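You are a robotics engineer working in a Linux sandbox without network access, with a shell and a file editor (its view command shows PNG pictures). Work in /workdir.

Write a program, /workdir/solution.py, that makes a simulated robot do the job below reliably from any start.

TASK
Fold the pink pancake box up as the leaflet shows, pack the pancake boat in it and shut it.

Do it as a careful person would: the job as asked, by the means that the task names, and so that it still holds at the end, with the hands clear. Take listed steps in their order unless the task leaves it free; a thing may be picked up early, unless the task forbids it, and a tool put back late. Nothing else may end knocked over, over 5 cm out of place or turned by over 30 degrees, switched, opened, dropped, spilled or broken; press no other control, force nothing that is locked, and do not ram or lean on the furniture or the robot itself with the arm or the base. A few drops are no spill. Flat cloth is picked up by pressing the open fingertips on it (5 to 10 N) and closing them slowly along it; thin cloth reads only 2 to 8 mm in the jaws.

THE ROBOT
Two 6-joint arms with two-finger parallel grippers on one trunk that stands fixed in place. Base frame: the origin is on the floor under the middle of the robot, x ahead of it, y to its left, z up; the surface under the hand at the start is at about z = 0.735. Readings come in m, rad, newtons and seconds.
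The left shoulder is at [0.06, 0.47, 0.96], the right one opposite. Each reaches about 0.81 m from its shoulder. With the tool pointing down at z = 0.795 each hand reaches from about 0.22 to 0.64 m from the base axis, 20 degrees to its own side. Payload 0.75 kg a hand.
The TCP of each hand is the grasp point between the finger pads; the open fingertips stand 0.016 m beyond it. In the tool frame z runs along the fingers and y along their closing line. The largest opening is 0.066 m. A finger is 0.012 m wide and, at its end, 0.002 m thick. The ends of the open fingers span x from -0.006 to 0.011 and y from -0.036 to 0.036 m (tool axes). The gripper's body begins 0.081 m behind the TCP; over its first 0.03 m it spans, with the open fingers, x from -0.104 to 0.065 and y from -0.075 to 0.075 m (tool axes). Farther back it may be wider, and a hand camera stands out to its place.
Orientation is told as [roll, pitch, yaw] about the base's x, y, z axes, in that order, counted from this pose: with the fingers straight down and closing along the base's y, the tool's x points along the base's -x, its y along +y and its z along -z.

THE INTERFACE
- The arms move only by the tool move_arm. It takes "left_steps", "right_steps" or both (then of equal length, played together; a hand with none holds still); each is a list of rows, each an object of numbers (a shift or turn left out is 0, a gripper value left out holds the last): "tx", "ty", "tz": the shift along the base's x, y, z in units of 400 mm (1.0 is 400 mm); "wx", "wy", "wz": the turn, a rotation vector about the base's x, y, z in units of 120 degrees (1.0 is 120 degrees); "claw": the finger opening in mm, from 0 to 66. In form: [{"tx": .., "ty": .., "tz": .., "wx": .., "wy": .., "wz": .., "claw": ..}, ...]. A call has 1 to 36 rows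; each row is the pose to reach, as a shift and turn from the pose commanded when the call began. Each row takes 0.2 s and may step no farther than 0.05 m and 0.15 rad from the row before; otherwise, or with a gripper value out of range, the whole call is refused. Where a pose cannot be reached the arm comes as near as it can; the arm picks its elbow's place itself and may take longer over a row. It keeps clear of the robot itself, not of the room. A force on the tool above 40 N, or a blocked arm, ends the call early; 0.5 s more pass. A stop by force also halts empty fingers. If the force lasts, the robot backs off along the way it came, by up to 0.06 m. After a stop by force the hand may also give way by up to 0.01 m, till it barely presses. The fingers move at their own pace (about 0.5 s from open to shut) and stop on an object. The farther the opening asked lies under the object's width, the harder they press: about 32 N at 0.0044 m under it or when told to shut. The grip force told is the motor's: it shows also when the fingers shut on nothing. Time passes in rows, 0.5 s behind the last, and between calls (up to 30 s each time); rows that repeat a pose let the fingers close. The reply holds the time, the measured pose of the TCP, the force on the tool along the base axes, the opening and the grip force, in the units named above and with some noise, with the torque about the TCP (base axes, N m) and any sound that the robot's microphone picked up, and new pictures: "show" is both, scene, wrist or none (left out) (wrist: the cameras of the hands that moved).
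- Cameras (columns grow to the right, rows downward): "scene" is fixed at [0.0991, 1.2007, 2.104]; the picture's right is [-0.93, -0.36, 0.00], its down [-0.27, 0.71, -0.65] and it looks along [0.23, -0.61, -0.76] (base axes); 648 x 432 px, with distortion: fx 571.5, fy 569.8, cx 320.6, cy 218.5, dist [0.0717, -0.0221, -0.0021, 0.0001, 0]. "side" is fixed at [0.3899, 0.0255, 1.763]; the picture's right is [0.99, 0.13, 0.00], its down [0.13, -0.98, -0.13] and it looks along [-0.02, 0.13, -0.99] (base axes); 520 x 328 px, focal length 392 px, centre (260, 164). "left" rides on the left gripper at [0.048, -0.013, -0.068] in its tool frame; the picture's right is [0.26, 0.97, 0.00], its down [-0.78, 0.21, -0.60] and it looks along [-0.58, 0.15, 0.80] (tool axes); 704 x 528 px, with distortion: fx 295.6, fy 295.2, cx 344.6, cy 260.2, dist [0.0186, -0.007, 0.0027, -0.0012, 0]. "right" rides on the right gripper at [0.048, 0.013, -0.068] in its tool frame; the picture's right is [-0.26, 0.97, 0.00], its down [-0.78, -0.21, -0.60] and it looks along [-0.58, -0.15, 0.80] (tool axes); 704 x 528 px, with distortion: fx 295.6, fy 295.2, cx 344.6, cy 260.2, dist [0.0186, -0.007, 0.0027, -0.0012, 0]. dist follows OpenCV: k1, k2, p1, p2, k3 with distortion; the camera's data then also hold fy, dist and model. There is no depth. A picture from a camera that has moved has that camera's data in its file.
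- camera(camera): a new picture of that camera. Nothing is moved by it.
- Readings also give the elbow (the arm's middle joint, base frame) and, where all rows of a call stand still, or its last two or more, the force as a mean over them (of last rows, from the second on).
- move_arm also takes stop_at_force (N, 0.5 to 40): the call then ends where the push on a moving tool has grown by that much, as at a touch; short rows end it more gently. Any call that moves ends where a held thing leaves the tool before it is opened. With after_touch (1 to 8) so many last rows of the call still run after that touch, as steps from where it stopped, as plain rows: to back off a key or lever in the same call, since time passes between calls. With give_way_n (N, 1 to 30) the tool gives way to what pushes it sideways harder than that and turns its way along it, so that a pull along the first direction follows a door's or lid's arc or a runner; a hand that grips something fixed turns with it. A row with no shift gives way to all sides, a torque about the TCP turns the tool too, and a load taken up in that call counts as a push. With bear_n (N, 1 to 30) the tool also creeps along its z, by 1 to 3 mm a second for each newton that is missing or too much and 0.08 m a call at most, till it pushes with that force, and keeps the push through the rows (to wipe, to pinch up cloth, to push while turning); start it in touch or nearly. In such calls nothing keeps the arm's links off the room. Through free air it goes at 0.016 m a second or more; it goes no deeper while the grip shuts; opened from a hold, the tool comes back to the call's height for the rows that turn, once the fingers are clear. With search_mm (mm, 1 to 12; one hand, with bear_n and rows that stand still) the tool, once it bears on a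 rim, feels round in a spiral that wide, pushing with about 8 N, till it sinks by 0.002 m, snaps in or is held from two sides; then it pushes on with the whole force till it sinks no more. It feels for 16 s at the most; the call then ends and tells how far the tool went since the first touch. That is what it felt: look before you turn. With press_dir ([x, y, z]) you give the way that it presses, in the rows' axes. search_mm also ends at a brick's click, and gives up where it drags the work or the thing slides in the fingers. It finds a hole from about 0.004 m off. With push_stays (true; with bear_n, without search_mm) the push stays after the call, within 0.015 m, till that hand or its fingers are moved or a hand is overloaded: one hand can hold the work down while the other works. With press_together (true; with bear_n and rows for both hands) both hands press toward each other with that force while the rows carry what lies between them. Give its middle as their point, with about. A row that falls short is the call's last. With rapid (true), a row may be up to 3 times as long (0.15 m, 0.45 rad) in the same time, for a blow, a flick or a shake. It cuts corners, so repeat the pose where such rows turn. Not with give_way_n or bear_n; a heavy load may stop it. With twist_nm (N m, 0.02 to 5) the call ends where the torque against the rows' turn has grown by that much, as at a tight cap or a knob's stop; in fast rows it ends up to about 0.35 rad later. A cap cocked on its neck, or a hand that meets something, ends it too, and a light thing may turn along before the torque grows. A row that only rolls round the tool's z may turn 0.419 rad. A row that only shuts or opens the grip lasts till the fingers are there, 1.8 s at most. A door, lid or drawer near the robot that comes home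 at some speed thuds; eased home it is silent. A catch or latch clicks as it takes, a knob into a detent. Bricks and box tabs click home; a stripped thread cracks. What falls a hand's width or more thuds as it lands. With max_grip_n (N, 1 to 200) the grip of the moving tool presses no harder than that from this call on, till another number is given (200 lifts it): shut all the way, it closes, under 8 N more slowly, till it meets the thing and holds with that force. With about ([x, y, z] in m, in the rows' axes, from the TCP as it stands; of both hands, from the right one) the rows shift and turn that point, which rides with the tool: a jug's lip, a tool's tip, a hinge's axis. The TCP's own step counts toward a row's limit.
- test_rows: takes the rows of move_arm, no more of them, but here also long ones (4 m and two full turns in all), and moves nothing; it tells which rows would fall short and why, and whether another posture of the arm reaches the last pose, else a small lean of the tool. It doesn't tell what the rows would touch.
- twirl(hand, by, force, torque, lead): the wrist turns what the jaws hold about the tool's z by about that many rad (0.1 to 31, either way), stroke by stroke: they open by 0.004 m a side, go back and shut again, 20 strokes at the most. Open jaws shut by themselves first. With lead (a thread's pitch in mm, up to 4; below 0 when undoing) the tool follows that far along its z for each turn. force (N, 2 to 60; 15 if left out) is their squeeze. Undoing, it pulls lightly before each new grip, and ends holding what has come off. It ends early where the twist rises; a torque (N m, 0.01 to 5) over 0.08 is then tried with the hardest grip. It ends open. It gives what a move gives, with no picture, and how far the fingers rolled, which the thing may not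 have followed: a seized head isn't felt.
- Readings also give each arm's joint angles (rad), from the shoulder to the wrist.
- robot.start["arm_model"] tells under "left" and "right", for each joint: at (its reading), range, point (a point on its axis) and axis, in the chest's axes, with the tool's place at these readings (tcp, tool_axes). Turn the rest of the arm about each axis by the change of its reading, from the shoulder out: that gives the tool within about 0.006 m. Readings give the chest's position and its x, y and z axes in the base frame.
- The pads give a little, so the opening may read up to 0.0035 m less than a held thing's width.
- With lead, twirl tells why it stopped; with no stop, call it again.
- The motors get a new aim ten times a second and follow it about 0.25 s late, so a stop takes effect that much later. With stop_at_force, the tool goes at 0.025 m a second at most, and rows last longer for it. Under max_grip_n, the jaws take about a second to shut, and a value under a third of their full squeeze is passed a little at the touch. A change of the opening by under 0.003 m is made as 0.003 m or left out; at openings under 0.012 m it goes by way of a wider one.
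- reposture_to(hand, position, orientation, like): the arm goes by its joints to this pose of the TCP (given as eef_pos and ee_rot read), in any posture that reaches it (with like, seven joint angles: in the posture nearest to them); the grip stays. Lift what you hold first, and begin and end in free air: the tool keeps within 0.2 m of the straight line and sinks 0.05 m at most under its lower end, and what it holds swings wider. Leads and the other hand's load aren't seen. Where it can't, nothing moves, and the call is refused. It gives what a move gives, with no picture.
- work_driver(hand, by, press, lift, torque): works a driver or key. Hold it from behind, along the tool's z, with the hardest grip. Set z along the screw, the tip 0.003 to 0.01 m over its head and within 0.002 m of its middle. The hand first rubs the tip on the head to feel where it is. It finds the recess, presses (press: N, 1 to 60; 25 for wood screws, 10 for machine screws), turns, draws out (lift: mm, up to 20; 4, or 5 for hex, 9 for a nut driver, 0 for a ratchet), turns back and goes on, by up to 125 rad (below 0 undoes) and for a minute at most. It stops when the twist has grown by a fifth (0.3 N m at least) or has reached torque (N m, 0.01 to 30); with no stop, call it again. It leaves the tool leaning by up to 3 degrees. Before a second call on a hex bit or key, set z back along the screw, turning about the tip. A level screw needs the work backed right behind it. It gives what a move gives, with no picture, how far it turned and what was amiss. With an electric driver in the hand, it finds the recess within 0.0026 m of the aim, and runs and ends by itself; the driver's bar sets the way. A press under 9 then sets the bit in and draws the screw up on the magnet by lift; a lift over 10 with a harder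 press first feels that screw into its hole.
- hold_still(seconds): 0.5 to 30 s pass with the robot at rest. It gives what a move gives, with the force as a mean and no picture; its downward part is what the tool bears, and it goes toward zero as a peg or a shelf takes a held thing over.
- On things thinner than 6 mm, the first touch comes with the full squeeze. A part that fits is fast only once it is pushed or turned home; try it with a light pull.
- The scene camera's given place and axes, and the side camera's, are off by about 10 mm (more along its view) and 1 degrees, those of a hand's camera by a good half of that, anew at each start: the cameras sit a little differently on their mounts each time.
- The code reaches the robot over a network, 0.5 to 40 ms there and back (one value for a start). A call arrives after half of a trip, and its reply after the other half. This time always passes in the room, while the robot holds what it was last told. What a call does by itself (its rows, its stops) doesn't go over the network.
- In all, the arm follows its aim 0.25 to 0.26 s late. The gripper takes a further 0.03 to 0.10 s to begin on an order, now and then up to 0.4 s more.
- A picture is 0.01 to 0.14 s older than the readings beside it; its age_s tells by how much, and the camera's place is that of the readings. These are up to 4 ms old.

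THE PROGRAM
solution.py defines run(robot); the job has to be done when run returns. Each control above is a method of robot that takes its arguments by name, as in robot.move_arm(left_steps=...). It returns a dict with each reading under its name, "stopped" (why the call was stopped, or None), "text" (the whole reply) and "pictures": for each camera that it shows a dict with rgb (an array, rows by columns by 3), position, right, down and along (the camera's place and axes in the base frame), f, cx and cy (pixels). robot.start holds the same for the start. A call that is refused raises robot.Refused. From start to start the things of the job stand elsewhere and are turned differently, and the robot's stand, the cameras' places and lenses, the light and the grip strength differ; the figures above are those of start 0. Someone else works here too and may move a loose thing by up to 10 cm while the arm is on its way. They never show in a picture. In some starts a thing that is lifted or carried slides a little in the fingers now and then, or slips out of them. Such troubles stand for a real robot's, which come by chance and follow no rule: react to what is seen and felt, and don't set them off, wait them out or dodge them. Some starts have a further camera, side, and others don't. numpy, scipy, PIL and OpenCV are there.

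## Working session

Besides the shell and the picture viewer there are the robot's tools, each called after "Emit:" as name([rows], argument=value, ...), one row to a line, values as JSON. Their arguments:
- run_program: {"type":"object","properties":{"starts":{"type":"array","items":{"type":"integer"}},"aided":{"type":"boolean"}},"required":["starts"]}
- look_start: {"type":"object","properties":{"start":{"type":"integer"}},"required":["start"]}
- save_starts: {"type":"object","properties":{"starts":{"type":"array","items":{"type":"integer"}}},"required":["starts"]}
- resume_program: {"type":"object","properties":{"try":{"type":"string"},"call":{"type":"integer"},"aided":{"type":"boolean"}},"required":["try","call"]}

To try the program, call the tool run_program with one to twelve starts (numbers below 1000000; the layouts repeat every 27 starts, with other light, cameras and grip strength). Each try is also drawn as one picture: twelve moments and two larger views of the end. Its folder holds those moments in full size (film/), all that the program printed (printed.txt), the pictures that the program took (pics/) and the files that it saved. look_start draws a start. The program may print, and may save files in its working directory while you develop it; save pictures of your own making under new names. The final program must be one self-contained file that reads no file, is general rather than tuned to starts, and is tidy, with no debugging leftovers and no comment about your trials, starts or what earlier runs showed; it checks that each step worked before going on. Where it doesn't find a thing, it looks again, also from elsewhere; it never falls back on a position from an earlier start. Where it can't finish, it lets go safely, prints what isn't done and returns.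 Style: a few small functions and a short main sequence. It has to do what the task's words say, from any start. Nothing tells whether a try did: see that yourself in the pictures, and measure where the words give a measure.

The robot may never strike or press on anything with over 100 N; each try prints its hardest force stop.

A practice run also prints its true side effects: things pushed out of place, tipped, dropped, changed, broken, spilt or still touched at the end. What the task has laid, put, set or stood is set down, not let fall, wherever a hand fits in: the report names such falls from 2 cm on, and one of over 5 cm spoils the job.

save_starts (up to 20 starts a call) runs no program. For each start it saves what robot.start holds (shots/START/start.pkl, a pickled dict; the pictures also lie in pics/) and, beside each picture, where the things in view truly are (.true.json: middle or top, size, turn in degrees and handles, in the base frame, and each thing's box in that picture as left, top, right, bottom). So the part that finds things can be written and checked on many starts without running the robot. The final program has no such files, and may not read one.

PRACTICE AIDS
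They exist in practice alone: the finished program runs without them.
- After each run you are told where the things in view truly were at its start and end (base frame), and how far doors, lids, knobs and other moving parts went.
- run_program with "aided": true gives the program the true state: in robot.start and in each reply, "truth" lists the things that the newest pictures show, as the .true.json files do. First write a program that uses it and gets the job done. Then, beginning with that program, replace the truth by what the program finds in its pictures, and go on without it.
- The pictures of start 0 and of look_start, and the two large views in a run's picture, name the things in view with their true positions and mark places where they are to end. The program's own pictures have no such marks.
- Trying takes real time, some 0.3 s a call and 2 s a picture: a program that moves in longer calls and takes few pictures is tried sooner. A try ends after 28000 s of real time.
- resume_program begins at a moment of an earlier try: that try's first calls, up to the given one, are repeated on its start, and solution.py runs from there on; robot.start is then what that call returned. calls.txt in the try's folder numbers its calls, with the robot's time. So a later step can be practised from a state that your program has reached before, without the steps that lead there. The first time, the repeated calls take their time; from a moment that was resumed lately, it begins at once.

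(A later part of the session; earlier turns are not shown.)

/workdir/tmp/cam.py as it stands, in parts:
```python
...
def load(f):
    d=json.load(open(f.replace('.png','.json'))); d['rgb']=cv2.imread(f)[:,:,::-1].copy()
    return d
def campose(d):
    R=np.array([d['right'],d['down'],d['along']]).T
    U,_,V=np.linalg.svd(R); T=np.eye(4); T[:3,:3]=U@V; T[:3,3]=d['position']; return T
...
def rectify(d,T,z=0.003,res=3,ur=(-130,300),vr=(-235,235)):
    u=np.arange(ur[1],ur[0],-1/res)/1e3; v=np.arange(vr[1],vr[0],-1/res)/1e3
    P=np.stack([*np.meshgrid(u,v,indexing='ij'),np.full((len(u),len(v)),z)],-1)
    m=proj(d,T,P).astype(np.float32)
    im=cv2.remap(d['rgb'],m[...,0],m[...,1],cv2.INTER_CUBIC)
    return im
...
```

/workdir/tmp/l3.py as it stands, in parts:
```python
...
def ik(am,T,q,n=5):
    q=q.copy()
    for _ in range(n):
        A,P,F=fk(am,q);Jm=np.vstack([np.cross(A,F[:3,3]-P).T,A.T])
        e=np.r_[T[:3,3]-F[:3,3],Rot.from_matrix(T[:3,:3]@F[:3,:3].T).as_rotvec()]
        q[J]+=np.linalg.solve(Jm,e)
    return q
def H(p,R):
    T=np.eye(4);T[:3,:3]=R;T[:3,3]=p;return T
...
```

```bash
cd /workdir/tmp; cat > plot.py <<'E'
import cv2,numpy as np
COL={'r':(0,0,220),'g':(0,150,0),'b':(220,0,0),'k':(0,0,0),'m':(200,0,200),'c':(180,180,0)}
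class Ax:
    def __init__(s): s.d=[]
    def plot(s,x,y,st='ko'): s.d.append((np.array(x,float),np.array(y,float),st))
    def img(s,w,h):
        im=np.full((h,w,3),255,np.uint8)
        if not s.d: return im
        X=np.concatenate([d[0] for d in s.d]);Y=np.concatenate([d[1] for d in s.d])
        x0,x1,y0,y1=X.min(),X.max()+1e-9,Y.min(),Y.max()+1e-9
        f=lambda x,y:(int(35+(x-x0)/(x1-x0)*(w-45)),int(h-20-(y-y0)/(y1-y0)*(h-30)))
        for lo,hi,k in((x0,x1,0),(y0,y1,1)):
            st=10**np.floor(np.log10((hi-lo)/2.5)); st*=5 if (hi-lo)/st>14 else 2 if (hi-lo)/st>6 else 1
            for v in np.arange(np.ceil(lo/st),hi/st)*st:
                a,b=(f(v,y0),f(v,y1)) if k==0 else (f(x0,v),f(x1,v))
                cv2.line(im,a,b,(120,)*3 if abs(v)<1e-9 else (220,)*3); cv2.putText(im,'%.3g'%v,(a[0]-10,h-5) if k==0 else (0,a[1]+4),0,.35,(0,0,0))
        for x,y,st in s.d:
            p=[f(a,b) for a,b in zip(x,y)]
            if '-' in st: cv2.polylines(im,[np.array(p)],False,COL[st[0]],1,cv2.LINE_AA)
            else:
                for q in p: cv2.circle(im,q,2,COL[st[0]],-1 if 'o' in st else 1)
        return im
def axs(r,c): return np.array([[Ax() for _ in range(c)] for _ in range(r)])
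def save(ax,f,w=260,h=230): cv2.imwrite(f,np.vstack([np.hstack([a.img(w,h) for a in r]) for r in ax]))
E
sed -i 's/^import matplotlib.*/import plot/; s/^fig,ax=.*/ax=plot.axs(3,6)/; s/^plt.tight.*/plot.save(ax,"a.png")/' l3.py; python3 l3.py
```

```text
(no output)
```

View /workdir/tmp/a.png

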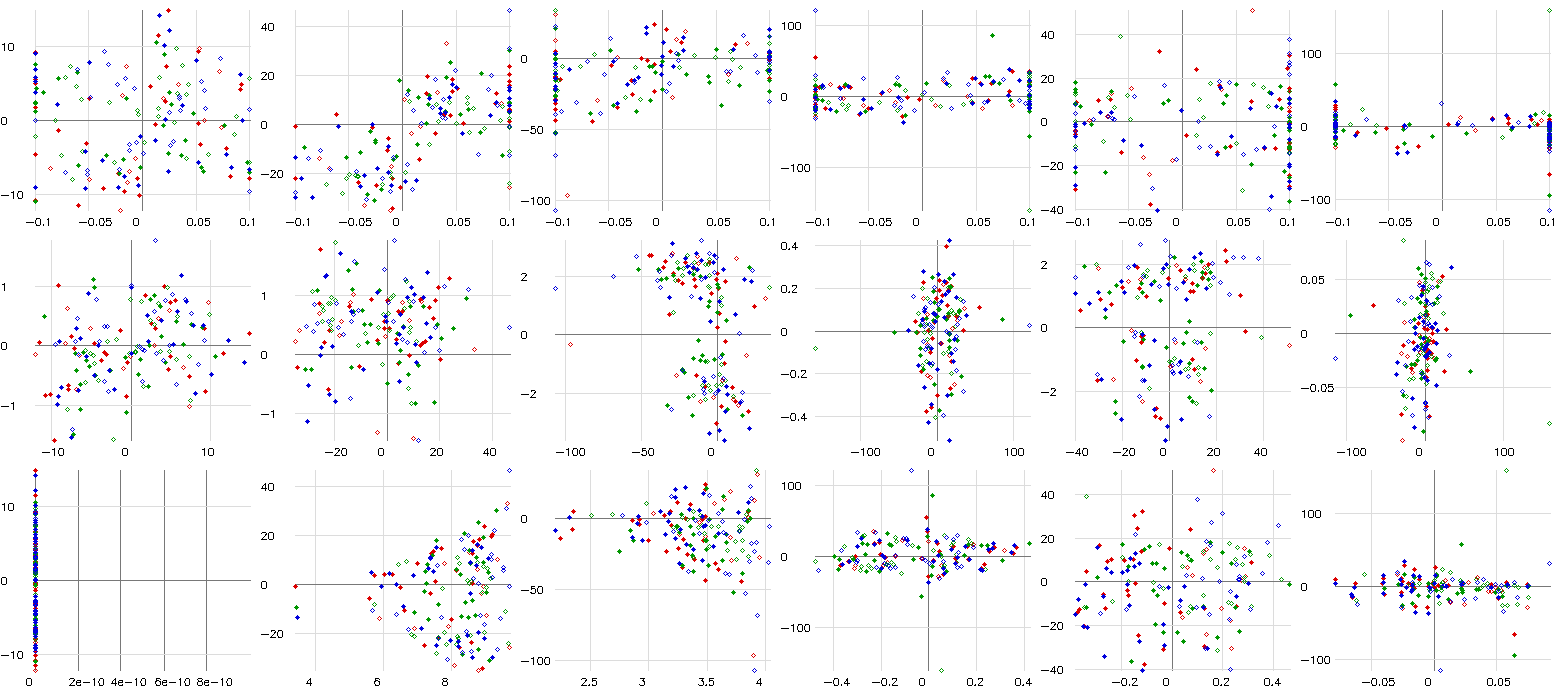

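```bash
cd /workdir; cat > solution.py <<'E'
import numpy as np, time, os, pickle
from scipy.spatial.transform import Rotation as Rot
R0=np.diag([-1.,1,-1])
def pose(r,h): return np.array(r[h+'_eef_pos']), Rot.from_euler('xyz',r[h+'_ee_rot']).as_matrix()@R0
def rows(p0,Ra,p1,Rb,claw=None,v=.04,hold=0):
    w=Rot.from_matrix(Rb@Ra.T).as_rotvec(); d=p1-p0
    n=max(1,int(np.ceil(max(np.linalg.norm(d)/v,np.linalg.norm(w)/.12))))
    out=[]
    for i in list(range(1,n+1))+[n]*hold:
        a=d*i/n/.4;b=w*i/n/np.radians(120)
        out.append(dict(tx=a[0],ty=a[1],tz=a[2],wx=b[0],wy=b[1],wz=b[2]))
        if claw is not None: out[-1]['claw']=claw
    return out
def run(robot):
    s=robot.start
    cmd={h:pose(s,h) for h in('left','right')}
    log=[]
    def go(tag,h,p,R,claw=None,v=.04,hold=0,**kw):
        kw[h+'_steps']=rows(*cmd[h],np.array(p),R,claw,v,hold)
        r=robot.move_arm(**kw); cmd[h]=(np.array(p),R)
        log.append((tag,h,cmd[h],r))
        if r['stopped']: print(tag,r['stopped'],r['text'])
        return r
    E=lambda r,p,y:Rot.from_euler('xyz',[r,p,y],degrees=True).as_matrix()@R0
    go('','right',[.33,-.42,1.05],E(0,0,0))
    c=np.array([.33,.05,.82]);h='left';R=E(0,0,0)
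    go('',h,c,R,claw=0,v=.02)
    for k in range(4): go('still',h,c,R,hold=k*4)
    for ax in range(3):
        e=np.eye(3)[ax]
        for d in list(range(2,25,2))+list(range(22,-25,-2))+list(range(-22,1,2)): go('xyz'[ax],h,c+e*d/1e3,R)
    for ax in range(3):
        e=np.eye(3)[ax]
        for v in (.002,.005,.02):
            for d in (30,-30,0): go('v%d'%ax,h,c+e*d/1e3,R,v=v)
    c=np.array([.33,-.02,.78]);go('',h,c,R,v=.01)
    for z in list(range(778,725,-2))+list(range(728,781,2)): go('touch',h,[c[0],c[1],z/1e3],R)
    r=go('stop',h,[c[0],c[1],.73],R,v=.003,stop_at_force=4)
    for k in range(3):
        r=robot.move_arm(left_steps=[dict(tz=0.0)]*3);print(r['left_eef_pos'],r['left_wrist_force'])
    r=robot.move_arm(left_steps=[dict(tz=0.0)]*6,bear_n=5,push_stays=True);print(r['text'])
    r=robot.move_arm(right_steps=[dict(tz=0.01)]*6);print(r['left_eef_pos'],r['left_wrist_force'])
    r=robot.move_arm(left_steps=[dict(tz=0.01*k) for k in range(1,6)]);print(r['left_eef_pos'],r['left_wrist_force'])
    for l in log: l[3].pop('truth',None)
    pickle.dump((s,log),open('log.pkl','wb'))
E
```

```text
(no output)
```

Emit:
run_program(starts=[0])

```text
start 0: the program ran to its end; ended at 240 s after 239 calls; force stops 1, the hardest at 40 N; side effects: none; picture: runs/005_start0/film.png
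truly, at the start (base frame, m): pink pancake box middle [0.329, 0.236, 0.736], turned -98.0 degrees; pancake boat middle [0.503, -0.078, 0.753], turned -80.0 degrees; pink pancake box inside top [0.333, 0.235, 0.738], turned -98.0 degrees; pink pancake box left wall top middle [0.352, 0.394, 0.736], turned to 0.0 degrees (shut 90.0, open 0.0); pink pancake box left inner wall middle [0.356, 0.426, 0.736], turned to 0.0 degrees (shut 90.0, open 0.0); pink pancake box left outer wall middle [0.347, 0.362, 0.736], turned to -0.0 degrees (shut 90.0, open 0.0); pink pancake box left front ear middle [0.26, 0.368, 0.736], turned to -0.0 degrees (shut 90.0, open 0.0); pink pancake box left back ear middle [0.432, 0.344, 0.736], turned to 0.0 degrees (shut 90.0, open 0.0); pink pancake box right inner wall middle [0.302, 0.046, 0.736], turned to 0.0 degrees (shut 90.0, open 0.0); pink pancake box front wall middle [0.242, 0.248, 0.736], turned to 0.0 degrees (shut 90.0, open 0.0); pink pancake box left lid wing middle [0.518, 0.319, 0.736], turned to 0.0 degrees (shut 90.0, open 0.0); pink pancake box back wall middle [0.417, 0.224, 0.736], turned to -0.0 degrees (shut 90.0, open 0.0); pink pancake box right wall top middle [0.307, 0.078, 0.736], turned to 0.0 degrees (shut 90.0, open 0.0); pink pancake box right outer wall middle [0.311, 0.11, 0.736], turned to -0.0 degrees (shut 90.0, open 0.0); pink pancake box right front ear middle [0.227, 0.128, 0.736], turned to -0.0 degrees (shut 90.0, open 0.0); pink pancake box right back ear middle [0.398, 0.104, 0.736], turned to 0.0 degrees (shut 90.0, open 0.0)
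truly, at the end (base frame, m): pink pancake box middle [0.329, 0.236, 0.736], turned -98.0 degrees; pancake boat middle [0.503, -0.078, 0.753], turned -80.0 degrees; pink pancake box inside top [0.333, 0.235, 0.738], turned -98.0 degrees; pink pancake box right inner wall middle [0.302, 0.046, 0.736], turned to 0.0 degrees (shut 90.0, open 0.0); pink pancake box right wall top middle [0.307, 0.078, 0.736], turned to 0.0 degrees (shut 90.0, open 0.0); pink pancake box right outer wall middle [0.311, 0.11, 0.736], turned to -0.0 degrees (shut 90.0, open 0.0); pink pancake box right back ear middle [0.398, 0.104, 0.736], turned to 0.0 degrees (shut 90.0, open 0.0); pink pancake box right front ear middle [0.227, 0.128, 0.736], turned to -0.0 degrees (shut 90.0, open 0.0); pink pancake box right lid wing middle [0.488, 0.104, 0.736], turned to 0.0 degrees (shut 90.0, open 0.0); pink pancake box back wall middle [0.417, 0.224, 0.736], turned to -0.0 degrees (shut 90.0, open 0.0); pink pancake box front wall middle [0.242, 0.248, 0.736], turned to 0.0 degrees (shut 90.0, open 0.0); pink pancake box lid middle [0.502, 0.211, 0.736], turned to -0.0 degrees (shut 90.0, open 0.0); beater jar middle [0.485, -0.495, 0.791], turned -90.0 degrees; wooden crank knob middle [0.46, -0.39, 0.753], turned -90.0 degrees; pink pancake box tuck flap middle [0.584, 0.2, 0.736], turned to -0.0 degrees (shut 90.0, open 0.0); beater whisk middle [0.585, -0.379, 0.819], turned -90.0 degrees
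truly, parts that move: pink pancake box left wall top turns from 90 (shut) to 0 (open) degrees: 0 at the start, 0 to 0 on the way, 0 at the end; pink pancake box left inner wall turns from 90 (shut) to 0 (open) degrees: 0 at the start, 0 to 0 on the way, 0 at the end; pink pancake box left outer wall turns from 90 (shut) to 0 (open) degrees: -0 at the start, -0 to -0 on the way, -0 at the end; pink pancake box left front ear turns from 90 (shut) to 0 (open) degrees: -0 at the start, -0 to -0 on the way, -0 at the end; pink pancake box left back ear turns from 90 (shut) to 0 (open) degrees: 0 at the start, 0 to 0 on the way, 0 at the end; pink pancake box right inner wall turns from 90 (shut) to 0 (open) degrees: 0 at the start, 0 to 0 on the way, 0 at the end; pink pancake box front wall turns from 90 (shut) to 0 (open) degrees: 0 at the start, 0 to 0 on the way, 0 at the end; pink pancake box left lid wing turns from 90 (shut) to 0 (open) degrees: 0 at the start, 0 to 0 on the way, 0 at the end
 [0.0, 1.0, -0.0001], [0.0, 0.0001, 1.0]]
stops so far: 1, the hardest at 40 N
stopped in row 1 (left hand): the force on the tool passed its limit at 40 N (the readings are from after the stop); the commanded pose is now the measured one
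stop stopped in row 5 (left hand): the force on the tool changed by as much as was asked; the commanded pose now lies on the row's line, as far along as the tool got t: 231.8
left_eef_pos: [0.3297, -0.0167, 0.7814]
left_ee_rot: [0.014, 0.0, -0.01]
left_wrist_force: [3.2, -6.3, -0.2]
left_wrist_torque: [0.13, 0.15, 0.0]
left_width: 0.0
left_gripper_force: 0.0
left_joint angles: [1.066, 0.946, 0.0, 0.986, -0.007, 1.222, 1.058]
left_elbow: [0.1941, 0.226, 1.0871]
right_eef_pos: [0.3289, -0.4205, 1.0547]
right_ee_rot: [0.021, 0.003, -0.005]
right_wrist_force: [0.2, 0.6, 0.4]
right_wrist_torque: [-0.02, 0.02, 0.02]
right_width: 0.0661
right_gripper_force: 0.0
right_joint angles: [0.168, -0.281, 0.0, 1.887, 0.021, 1.538, 0.169]
right_elbow: [0.034, -0.4739, 1.2652]
left joints allow a turn about the tool's z of: [4.014, -1.92]
chest position: [0.0001, -0.0, 0.9601]
chest axes: [[1.0, 0.0, 0.0], [0.0, 1.0, 0.0], [0.0, 0.0, 1.0]]
stops so far: 1, the hardest at 40 N
stopped in row 5 (left hand): the force on the tool changed by as much as was asked; the commanded pose now lies on the row's line, as far along as the tool got
[0.3297, -0.0167, 0.7813] [2.9, -5.6, -0.3]
[0.3296, -0.0166, 0.7813] [2.7, -5.3, -0.5]
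[0.3296, -0.0165, 0.7813] [3.6, -5.2, 0.4]
t: 236.9
left_eef_pos: [0.3314, -0.0195, 0.7724]
left_ee_rot: [0.0, -0.009, -0.01]
left_wrist_force: [0.6, -1.3, 2.7]
left_mean force: [-0.18, 0.06, 1.49]
left_still pressing with: 5
left_wrist_torque: [0.19, 0.14, 0.04]
left_width: 0.0
left_gripper_force: 0.0
left_joint angles: [1.068, 0.962, 0.0, 0.988, -0.007, 1.189, 1.058]
left_elbow: [0.195, 0.225, 1.083]
right_eef_pos: [0.3289, -0.4205, 1.0547]
right_ee_rot: [0.021, 0.003, -0.005]
right_wrist_force: [0.6, 0.9, 0.7]
right_mean force: [0.03, 0.07, -0.11]
right_wrist_torque: [0.03, -0.02, 0.01]
right_width: 0.0661
right_gripper_force: 0.1
right_joint angles: [0.168, -0.281, 0.0, 1.887, 0.021, 1.538, 0.169]
right_elbow: [0.034, -0.4739, 1.2652]
left joints allow a turn about the tool's z of: [4.014, -1.92]
chest position: [0.0001, -0.0, 0.9601]
chest axes: [[1.0, 0.0, 0.0], [0.0, 1.0, 0.0], [0.0, 0.0, 1.0]]
stops so far: 1, the hardest at 40 N
[0.3309, -0.0189, 0.7633] [-1.1, 1.9, 2.6]
[0.3288, -0.0149, 0.7629] [1.9, -4.9, -5.1]
```

```bash
cd /workdir/tmp; cat > l4.py <<'E'
import pickle,numpy as np,plot
from scipy.spatial.transform import Rotation as Rot
from k2 import axes,J,grav
np.set_printoptions(suppress=True,linewidth=170)
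R0=np.diag([-1.,1,-1])
exec(open('l3.py').read().split("R0=np.diag([-1.,1,-1])")[1].split('ax=plot')[0])
s,log=pickle.load(open('../runs/005_start0/log.pkl','rb'))
am=s['arm_model']['left'];D={}
for tag,h,cmd,r in log:
    if not tag: continue
    q=np.array(r[h+'_joint angles']);T=H(r[h+'_eef_pos'],Rot.from_euler('xyz',r[h+'_ee_rot']).as_matrix()@R0);qr=ik(am,T,q);qc=ik(am,H(*cmd),q)
    D.setdefault(tag,[]).append(np.r_[cmd[0]*1e3,(T[:3,3]-cmd[0])*1e3,(qr-qc)[J]*1e3,r[h+'_wrist_force']])
for t in ('still','v0','v1','v2'): print(t);print(np.array(D[t]).round(1)[:,3:])
ax=plot.axs(4,4)
for i,t in enumerate(['x','y','z','touch']):
    d=np.array(D[t]);k=min(i,2)
    for j in range(3): ax[i,0].plot(d[:,k],d[:,3+j],'rgb'[j]+'-');ax[i,1].plot(d[:,k],d[:,6+j],'rgb'[j]+'-');ax[i,2].plot(d[:,k],d[:,9+j],'rgb'[j]+'-');ax[i,3].plot(d[:,k],d[:,12+j],'rgb'[j]+'-')
plot.save(ax,'a.png',380,240)
E
python3 l4.py
```

```text
still
[[-0.9  2.7 -2.8  1.9  1.6  7.5 -9.2 -0.1  8.1 -4.9  7.   1.4]
 [-0.8  2.5 -2.7  1.5  1.1  8.1 -8.  -1.9  7.2 -3.3  6.6  0.3]
 [-0.7  2.3 -2.7  1.5  1.8  6.8 -8.  -1.3  7.2 -3.3  6.4  0. ]
 [-0.4  1.9 -2.6  1.4  3.2  3.8 -8.   0.3  7.2 -3.7  4.3  1.8]]
v0
[[ -1.9   3.3  -3.    2.9  -2.6  16.  -10.3  -5.3  10.3  -5.1   7.5   0.3]
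 [ -0.6   4.9 -12.4  -0.1  26.2  -0.8 -10.6   5.    7.1   4.4  -8.3  -3.2]
 [ -0.3   4.1  -2.3  -0.   -2.5  13.4 -11.1  -2.9   8.2  -3.7   6.8   1.5]
 [ -2.7   3.4  -2.4   4.4  -5.7  19.7 -11.2  -6.5  12.2  -5.    7.1   0.1]
 [  0.9   5.9 -12.2  -3.8  25.5  -0.2 -10.8   5.1   3.5   5.   -7.4  -2.6]
 [ -2.9   3.7  -3.2   4.5  -4.   19.6 -10.1  -7.1  12.3  -4.7   6.4   0.5]
 [ -2.9   3.5  -3.2   4.3  -4.7  20.8 -10.3  -7.9  13.7  -5.7   6.9   0.8]
 [ -2.8   3.9 -11.5   4.9  24.   -0.  -10.5   6.5  10.1   5.3  -8.2  -2.8]
 [ -2.6   4.5  -2.4   3.   -8.2  24.5  -9.9 -10.   14.7  -5.5   6.7   1. ]]
v1
[[ -3.3   2.7 -11.3   6.5  25.6  -3.  -10.9   7.3  15.1   4.8  -7.3  -2.6]
 [  0.6   4.8  -3.1  -2.4  -2.4  16.   -9.5  -4.8   3.5  -5.1   8.6   1.1]
 [ -2.    4.3 -13.2   2.3  26.8  -0.4 -10.1   4.6  11.    4.2  -8.9  -3.1]
 [ -2.3   3.3 -12.4   4.   27.8  -2.8 -11.    4.9  13.7   4.2  -8.4  -2.4]
 [ -0.1   5.   -4.7  -1.1  -2.2  21.3 -10.5 -10.9   5.2  -5.1   7.9  -0.7]
 [ -1.8   3.2 -14.9   3.4  33.5  -6.6 -10.7   5.   12.3   6.   -9.   -3.2]
 [ -1.    3.2 -11.6   1.9  28.7  -7.7 -11.    8.8  12.5   4.5  -7.2  -2.5]
 [  0.9   4.7  -1.8  -2.4  -4.   14.1 -10.5  -1.9   1.8  -3.4   8.4   0.6]
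 [  0.3   4.7 -11.7  -2.   27.1  -6.7 -10.2  10.6   8.6   5.   -9.   -3.9]]
v2
[[ -2.    6.9 -18.   -0.2  28.9  13.6 -10.6  -4.8   9.    1.   -0.2  -4.3]
 [  0.1   2.1   0.9   1.4  -5.5   7.2 -11.3   0.5  11.3   0.4  -1.    1.9]
 [ -3.    7.7 -18.6   0.6  29.9  14.5 -11.   -6.7   9.7  -0.7  -0.8  -4. ]
 [ -2.2   6.8 -17.2   0.2  27.6  13.1 -10.6  -3.    8.5  -0.2   0.   -4.3]
 [  1.    1.1   1.    1.   -1.7  -0.6 -11.3   4.4   9.9   1.3  -0.9   2.5]
 [ -3.2   7.7 -17.3   1.   27.3  14.5 -11.   -4.1   9.1   0.5   0.2  -4.4]
 [ -2.    6.2 -17.3   0.9  29.3  10.2 -11.6  -2.4   8.5   0.2  -0.4  -3.5]
 [  0.5   1.9   2.1   0.3  -5.9   3.3  -9.3   5.8   7.1   0.7   0.3   3. ]
 [ -2.8   7.1 -16.7   0.7  27.9  11.  -10.4  -2.1   8.5  -0.9   0.2  -3.9]]
```

View /workdir/tmp/a.png

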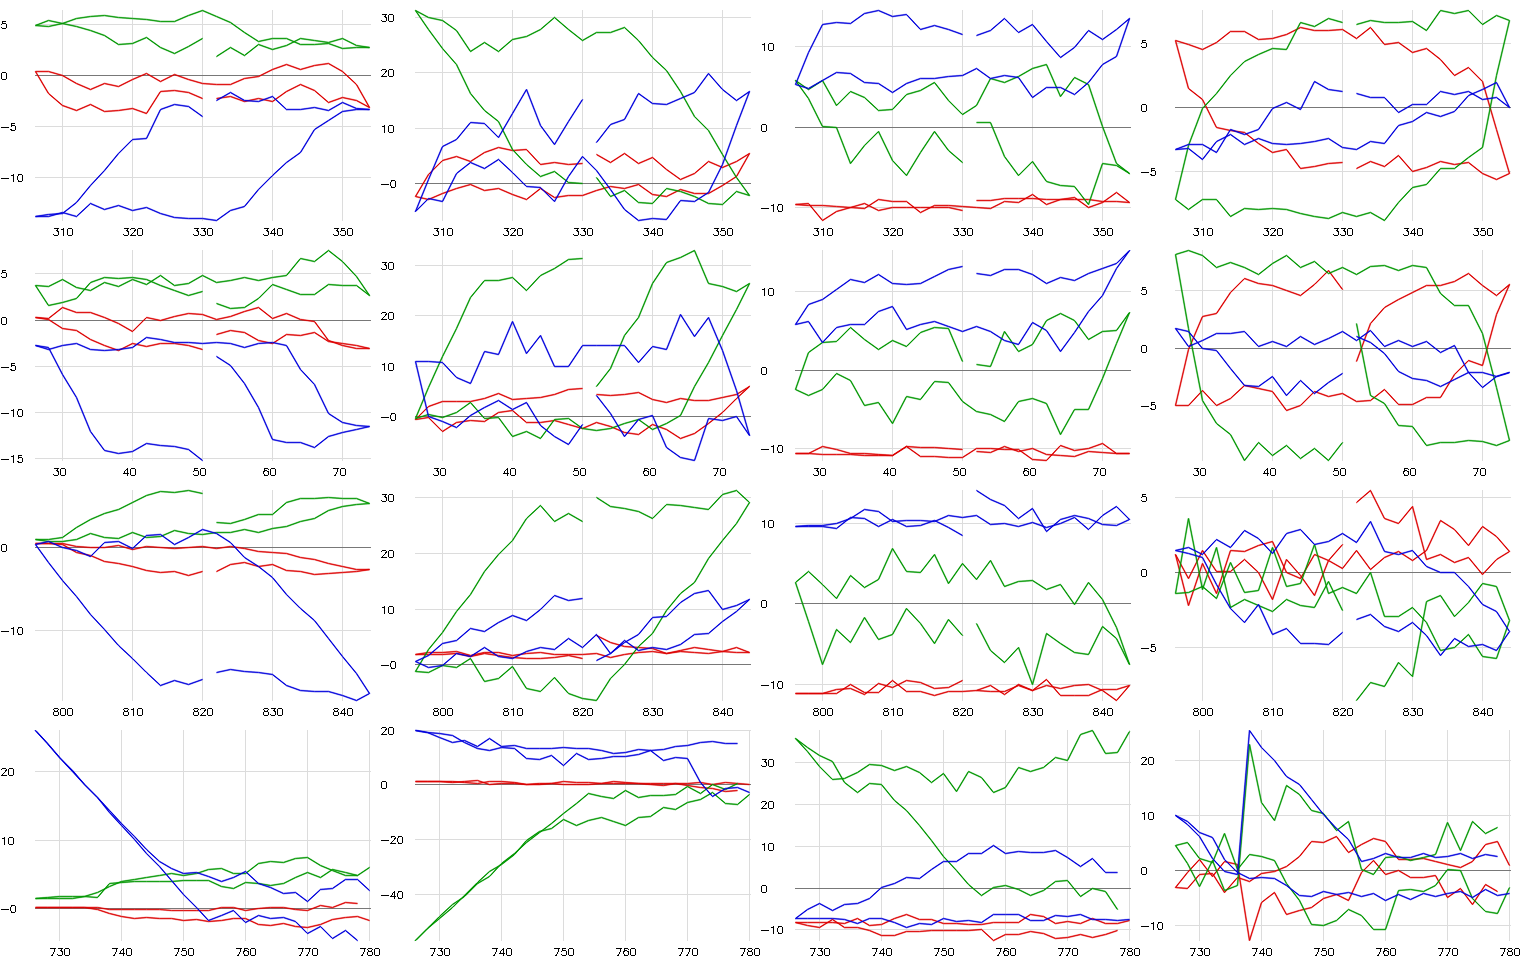

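```bash
cd /workdir
cd tmp; cat > lay.py <<'E'
from cam import *
import sys
ims=[]
for s in range(27):
    res=.36;ur=(100,950);vr=(-550,600)
    d=load(f'../shots/{s}/pics/000_side.png');a=rectify(d,campose(d),z=.735,res=res,ur=ur,vr=vr)
    d=load(f'../shots/{s}/pics/000_scene.png');b=rectify(d,campose(d),z=.735,res=res,ur=ur,vr=vr)
    m=a.max(2)<70; a[m]=b[m]
    a=np.ascontiguousarray(a[:,:,::-1])
    for u in range(200,950,100): a[int((ur[1]-u)*res),::4]=(255,0,0)
    for v in range(-500,600,100): a[::(4 if v else 1),int((vr[1]-v)*res)]=(255,0,0)
    cv2.putText(a,str(s),(3,18),0,.7,(0,255,255),2);ims.append(a)
ims.append(ims[0]*0)
cv2.imwrite('a.png',np.vstack([np.hstack(ims[i:i+4]) for i in range(0,16,4)]))
cv2.imwrite('b.png',np.vstack([np.hstack(ims[i:i+4]) for i in range(16,28,4)]))
E
python3 lay.py
```

```text
(no output)
```

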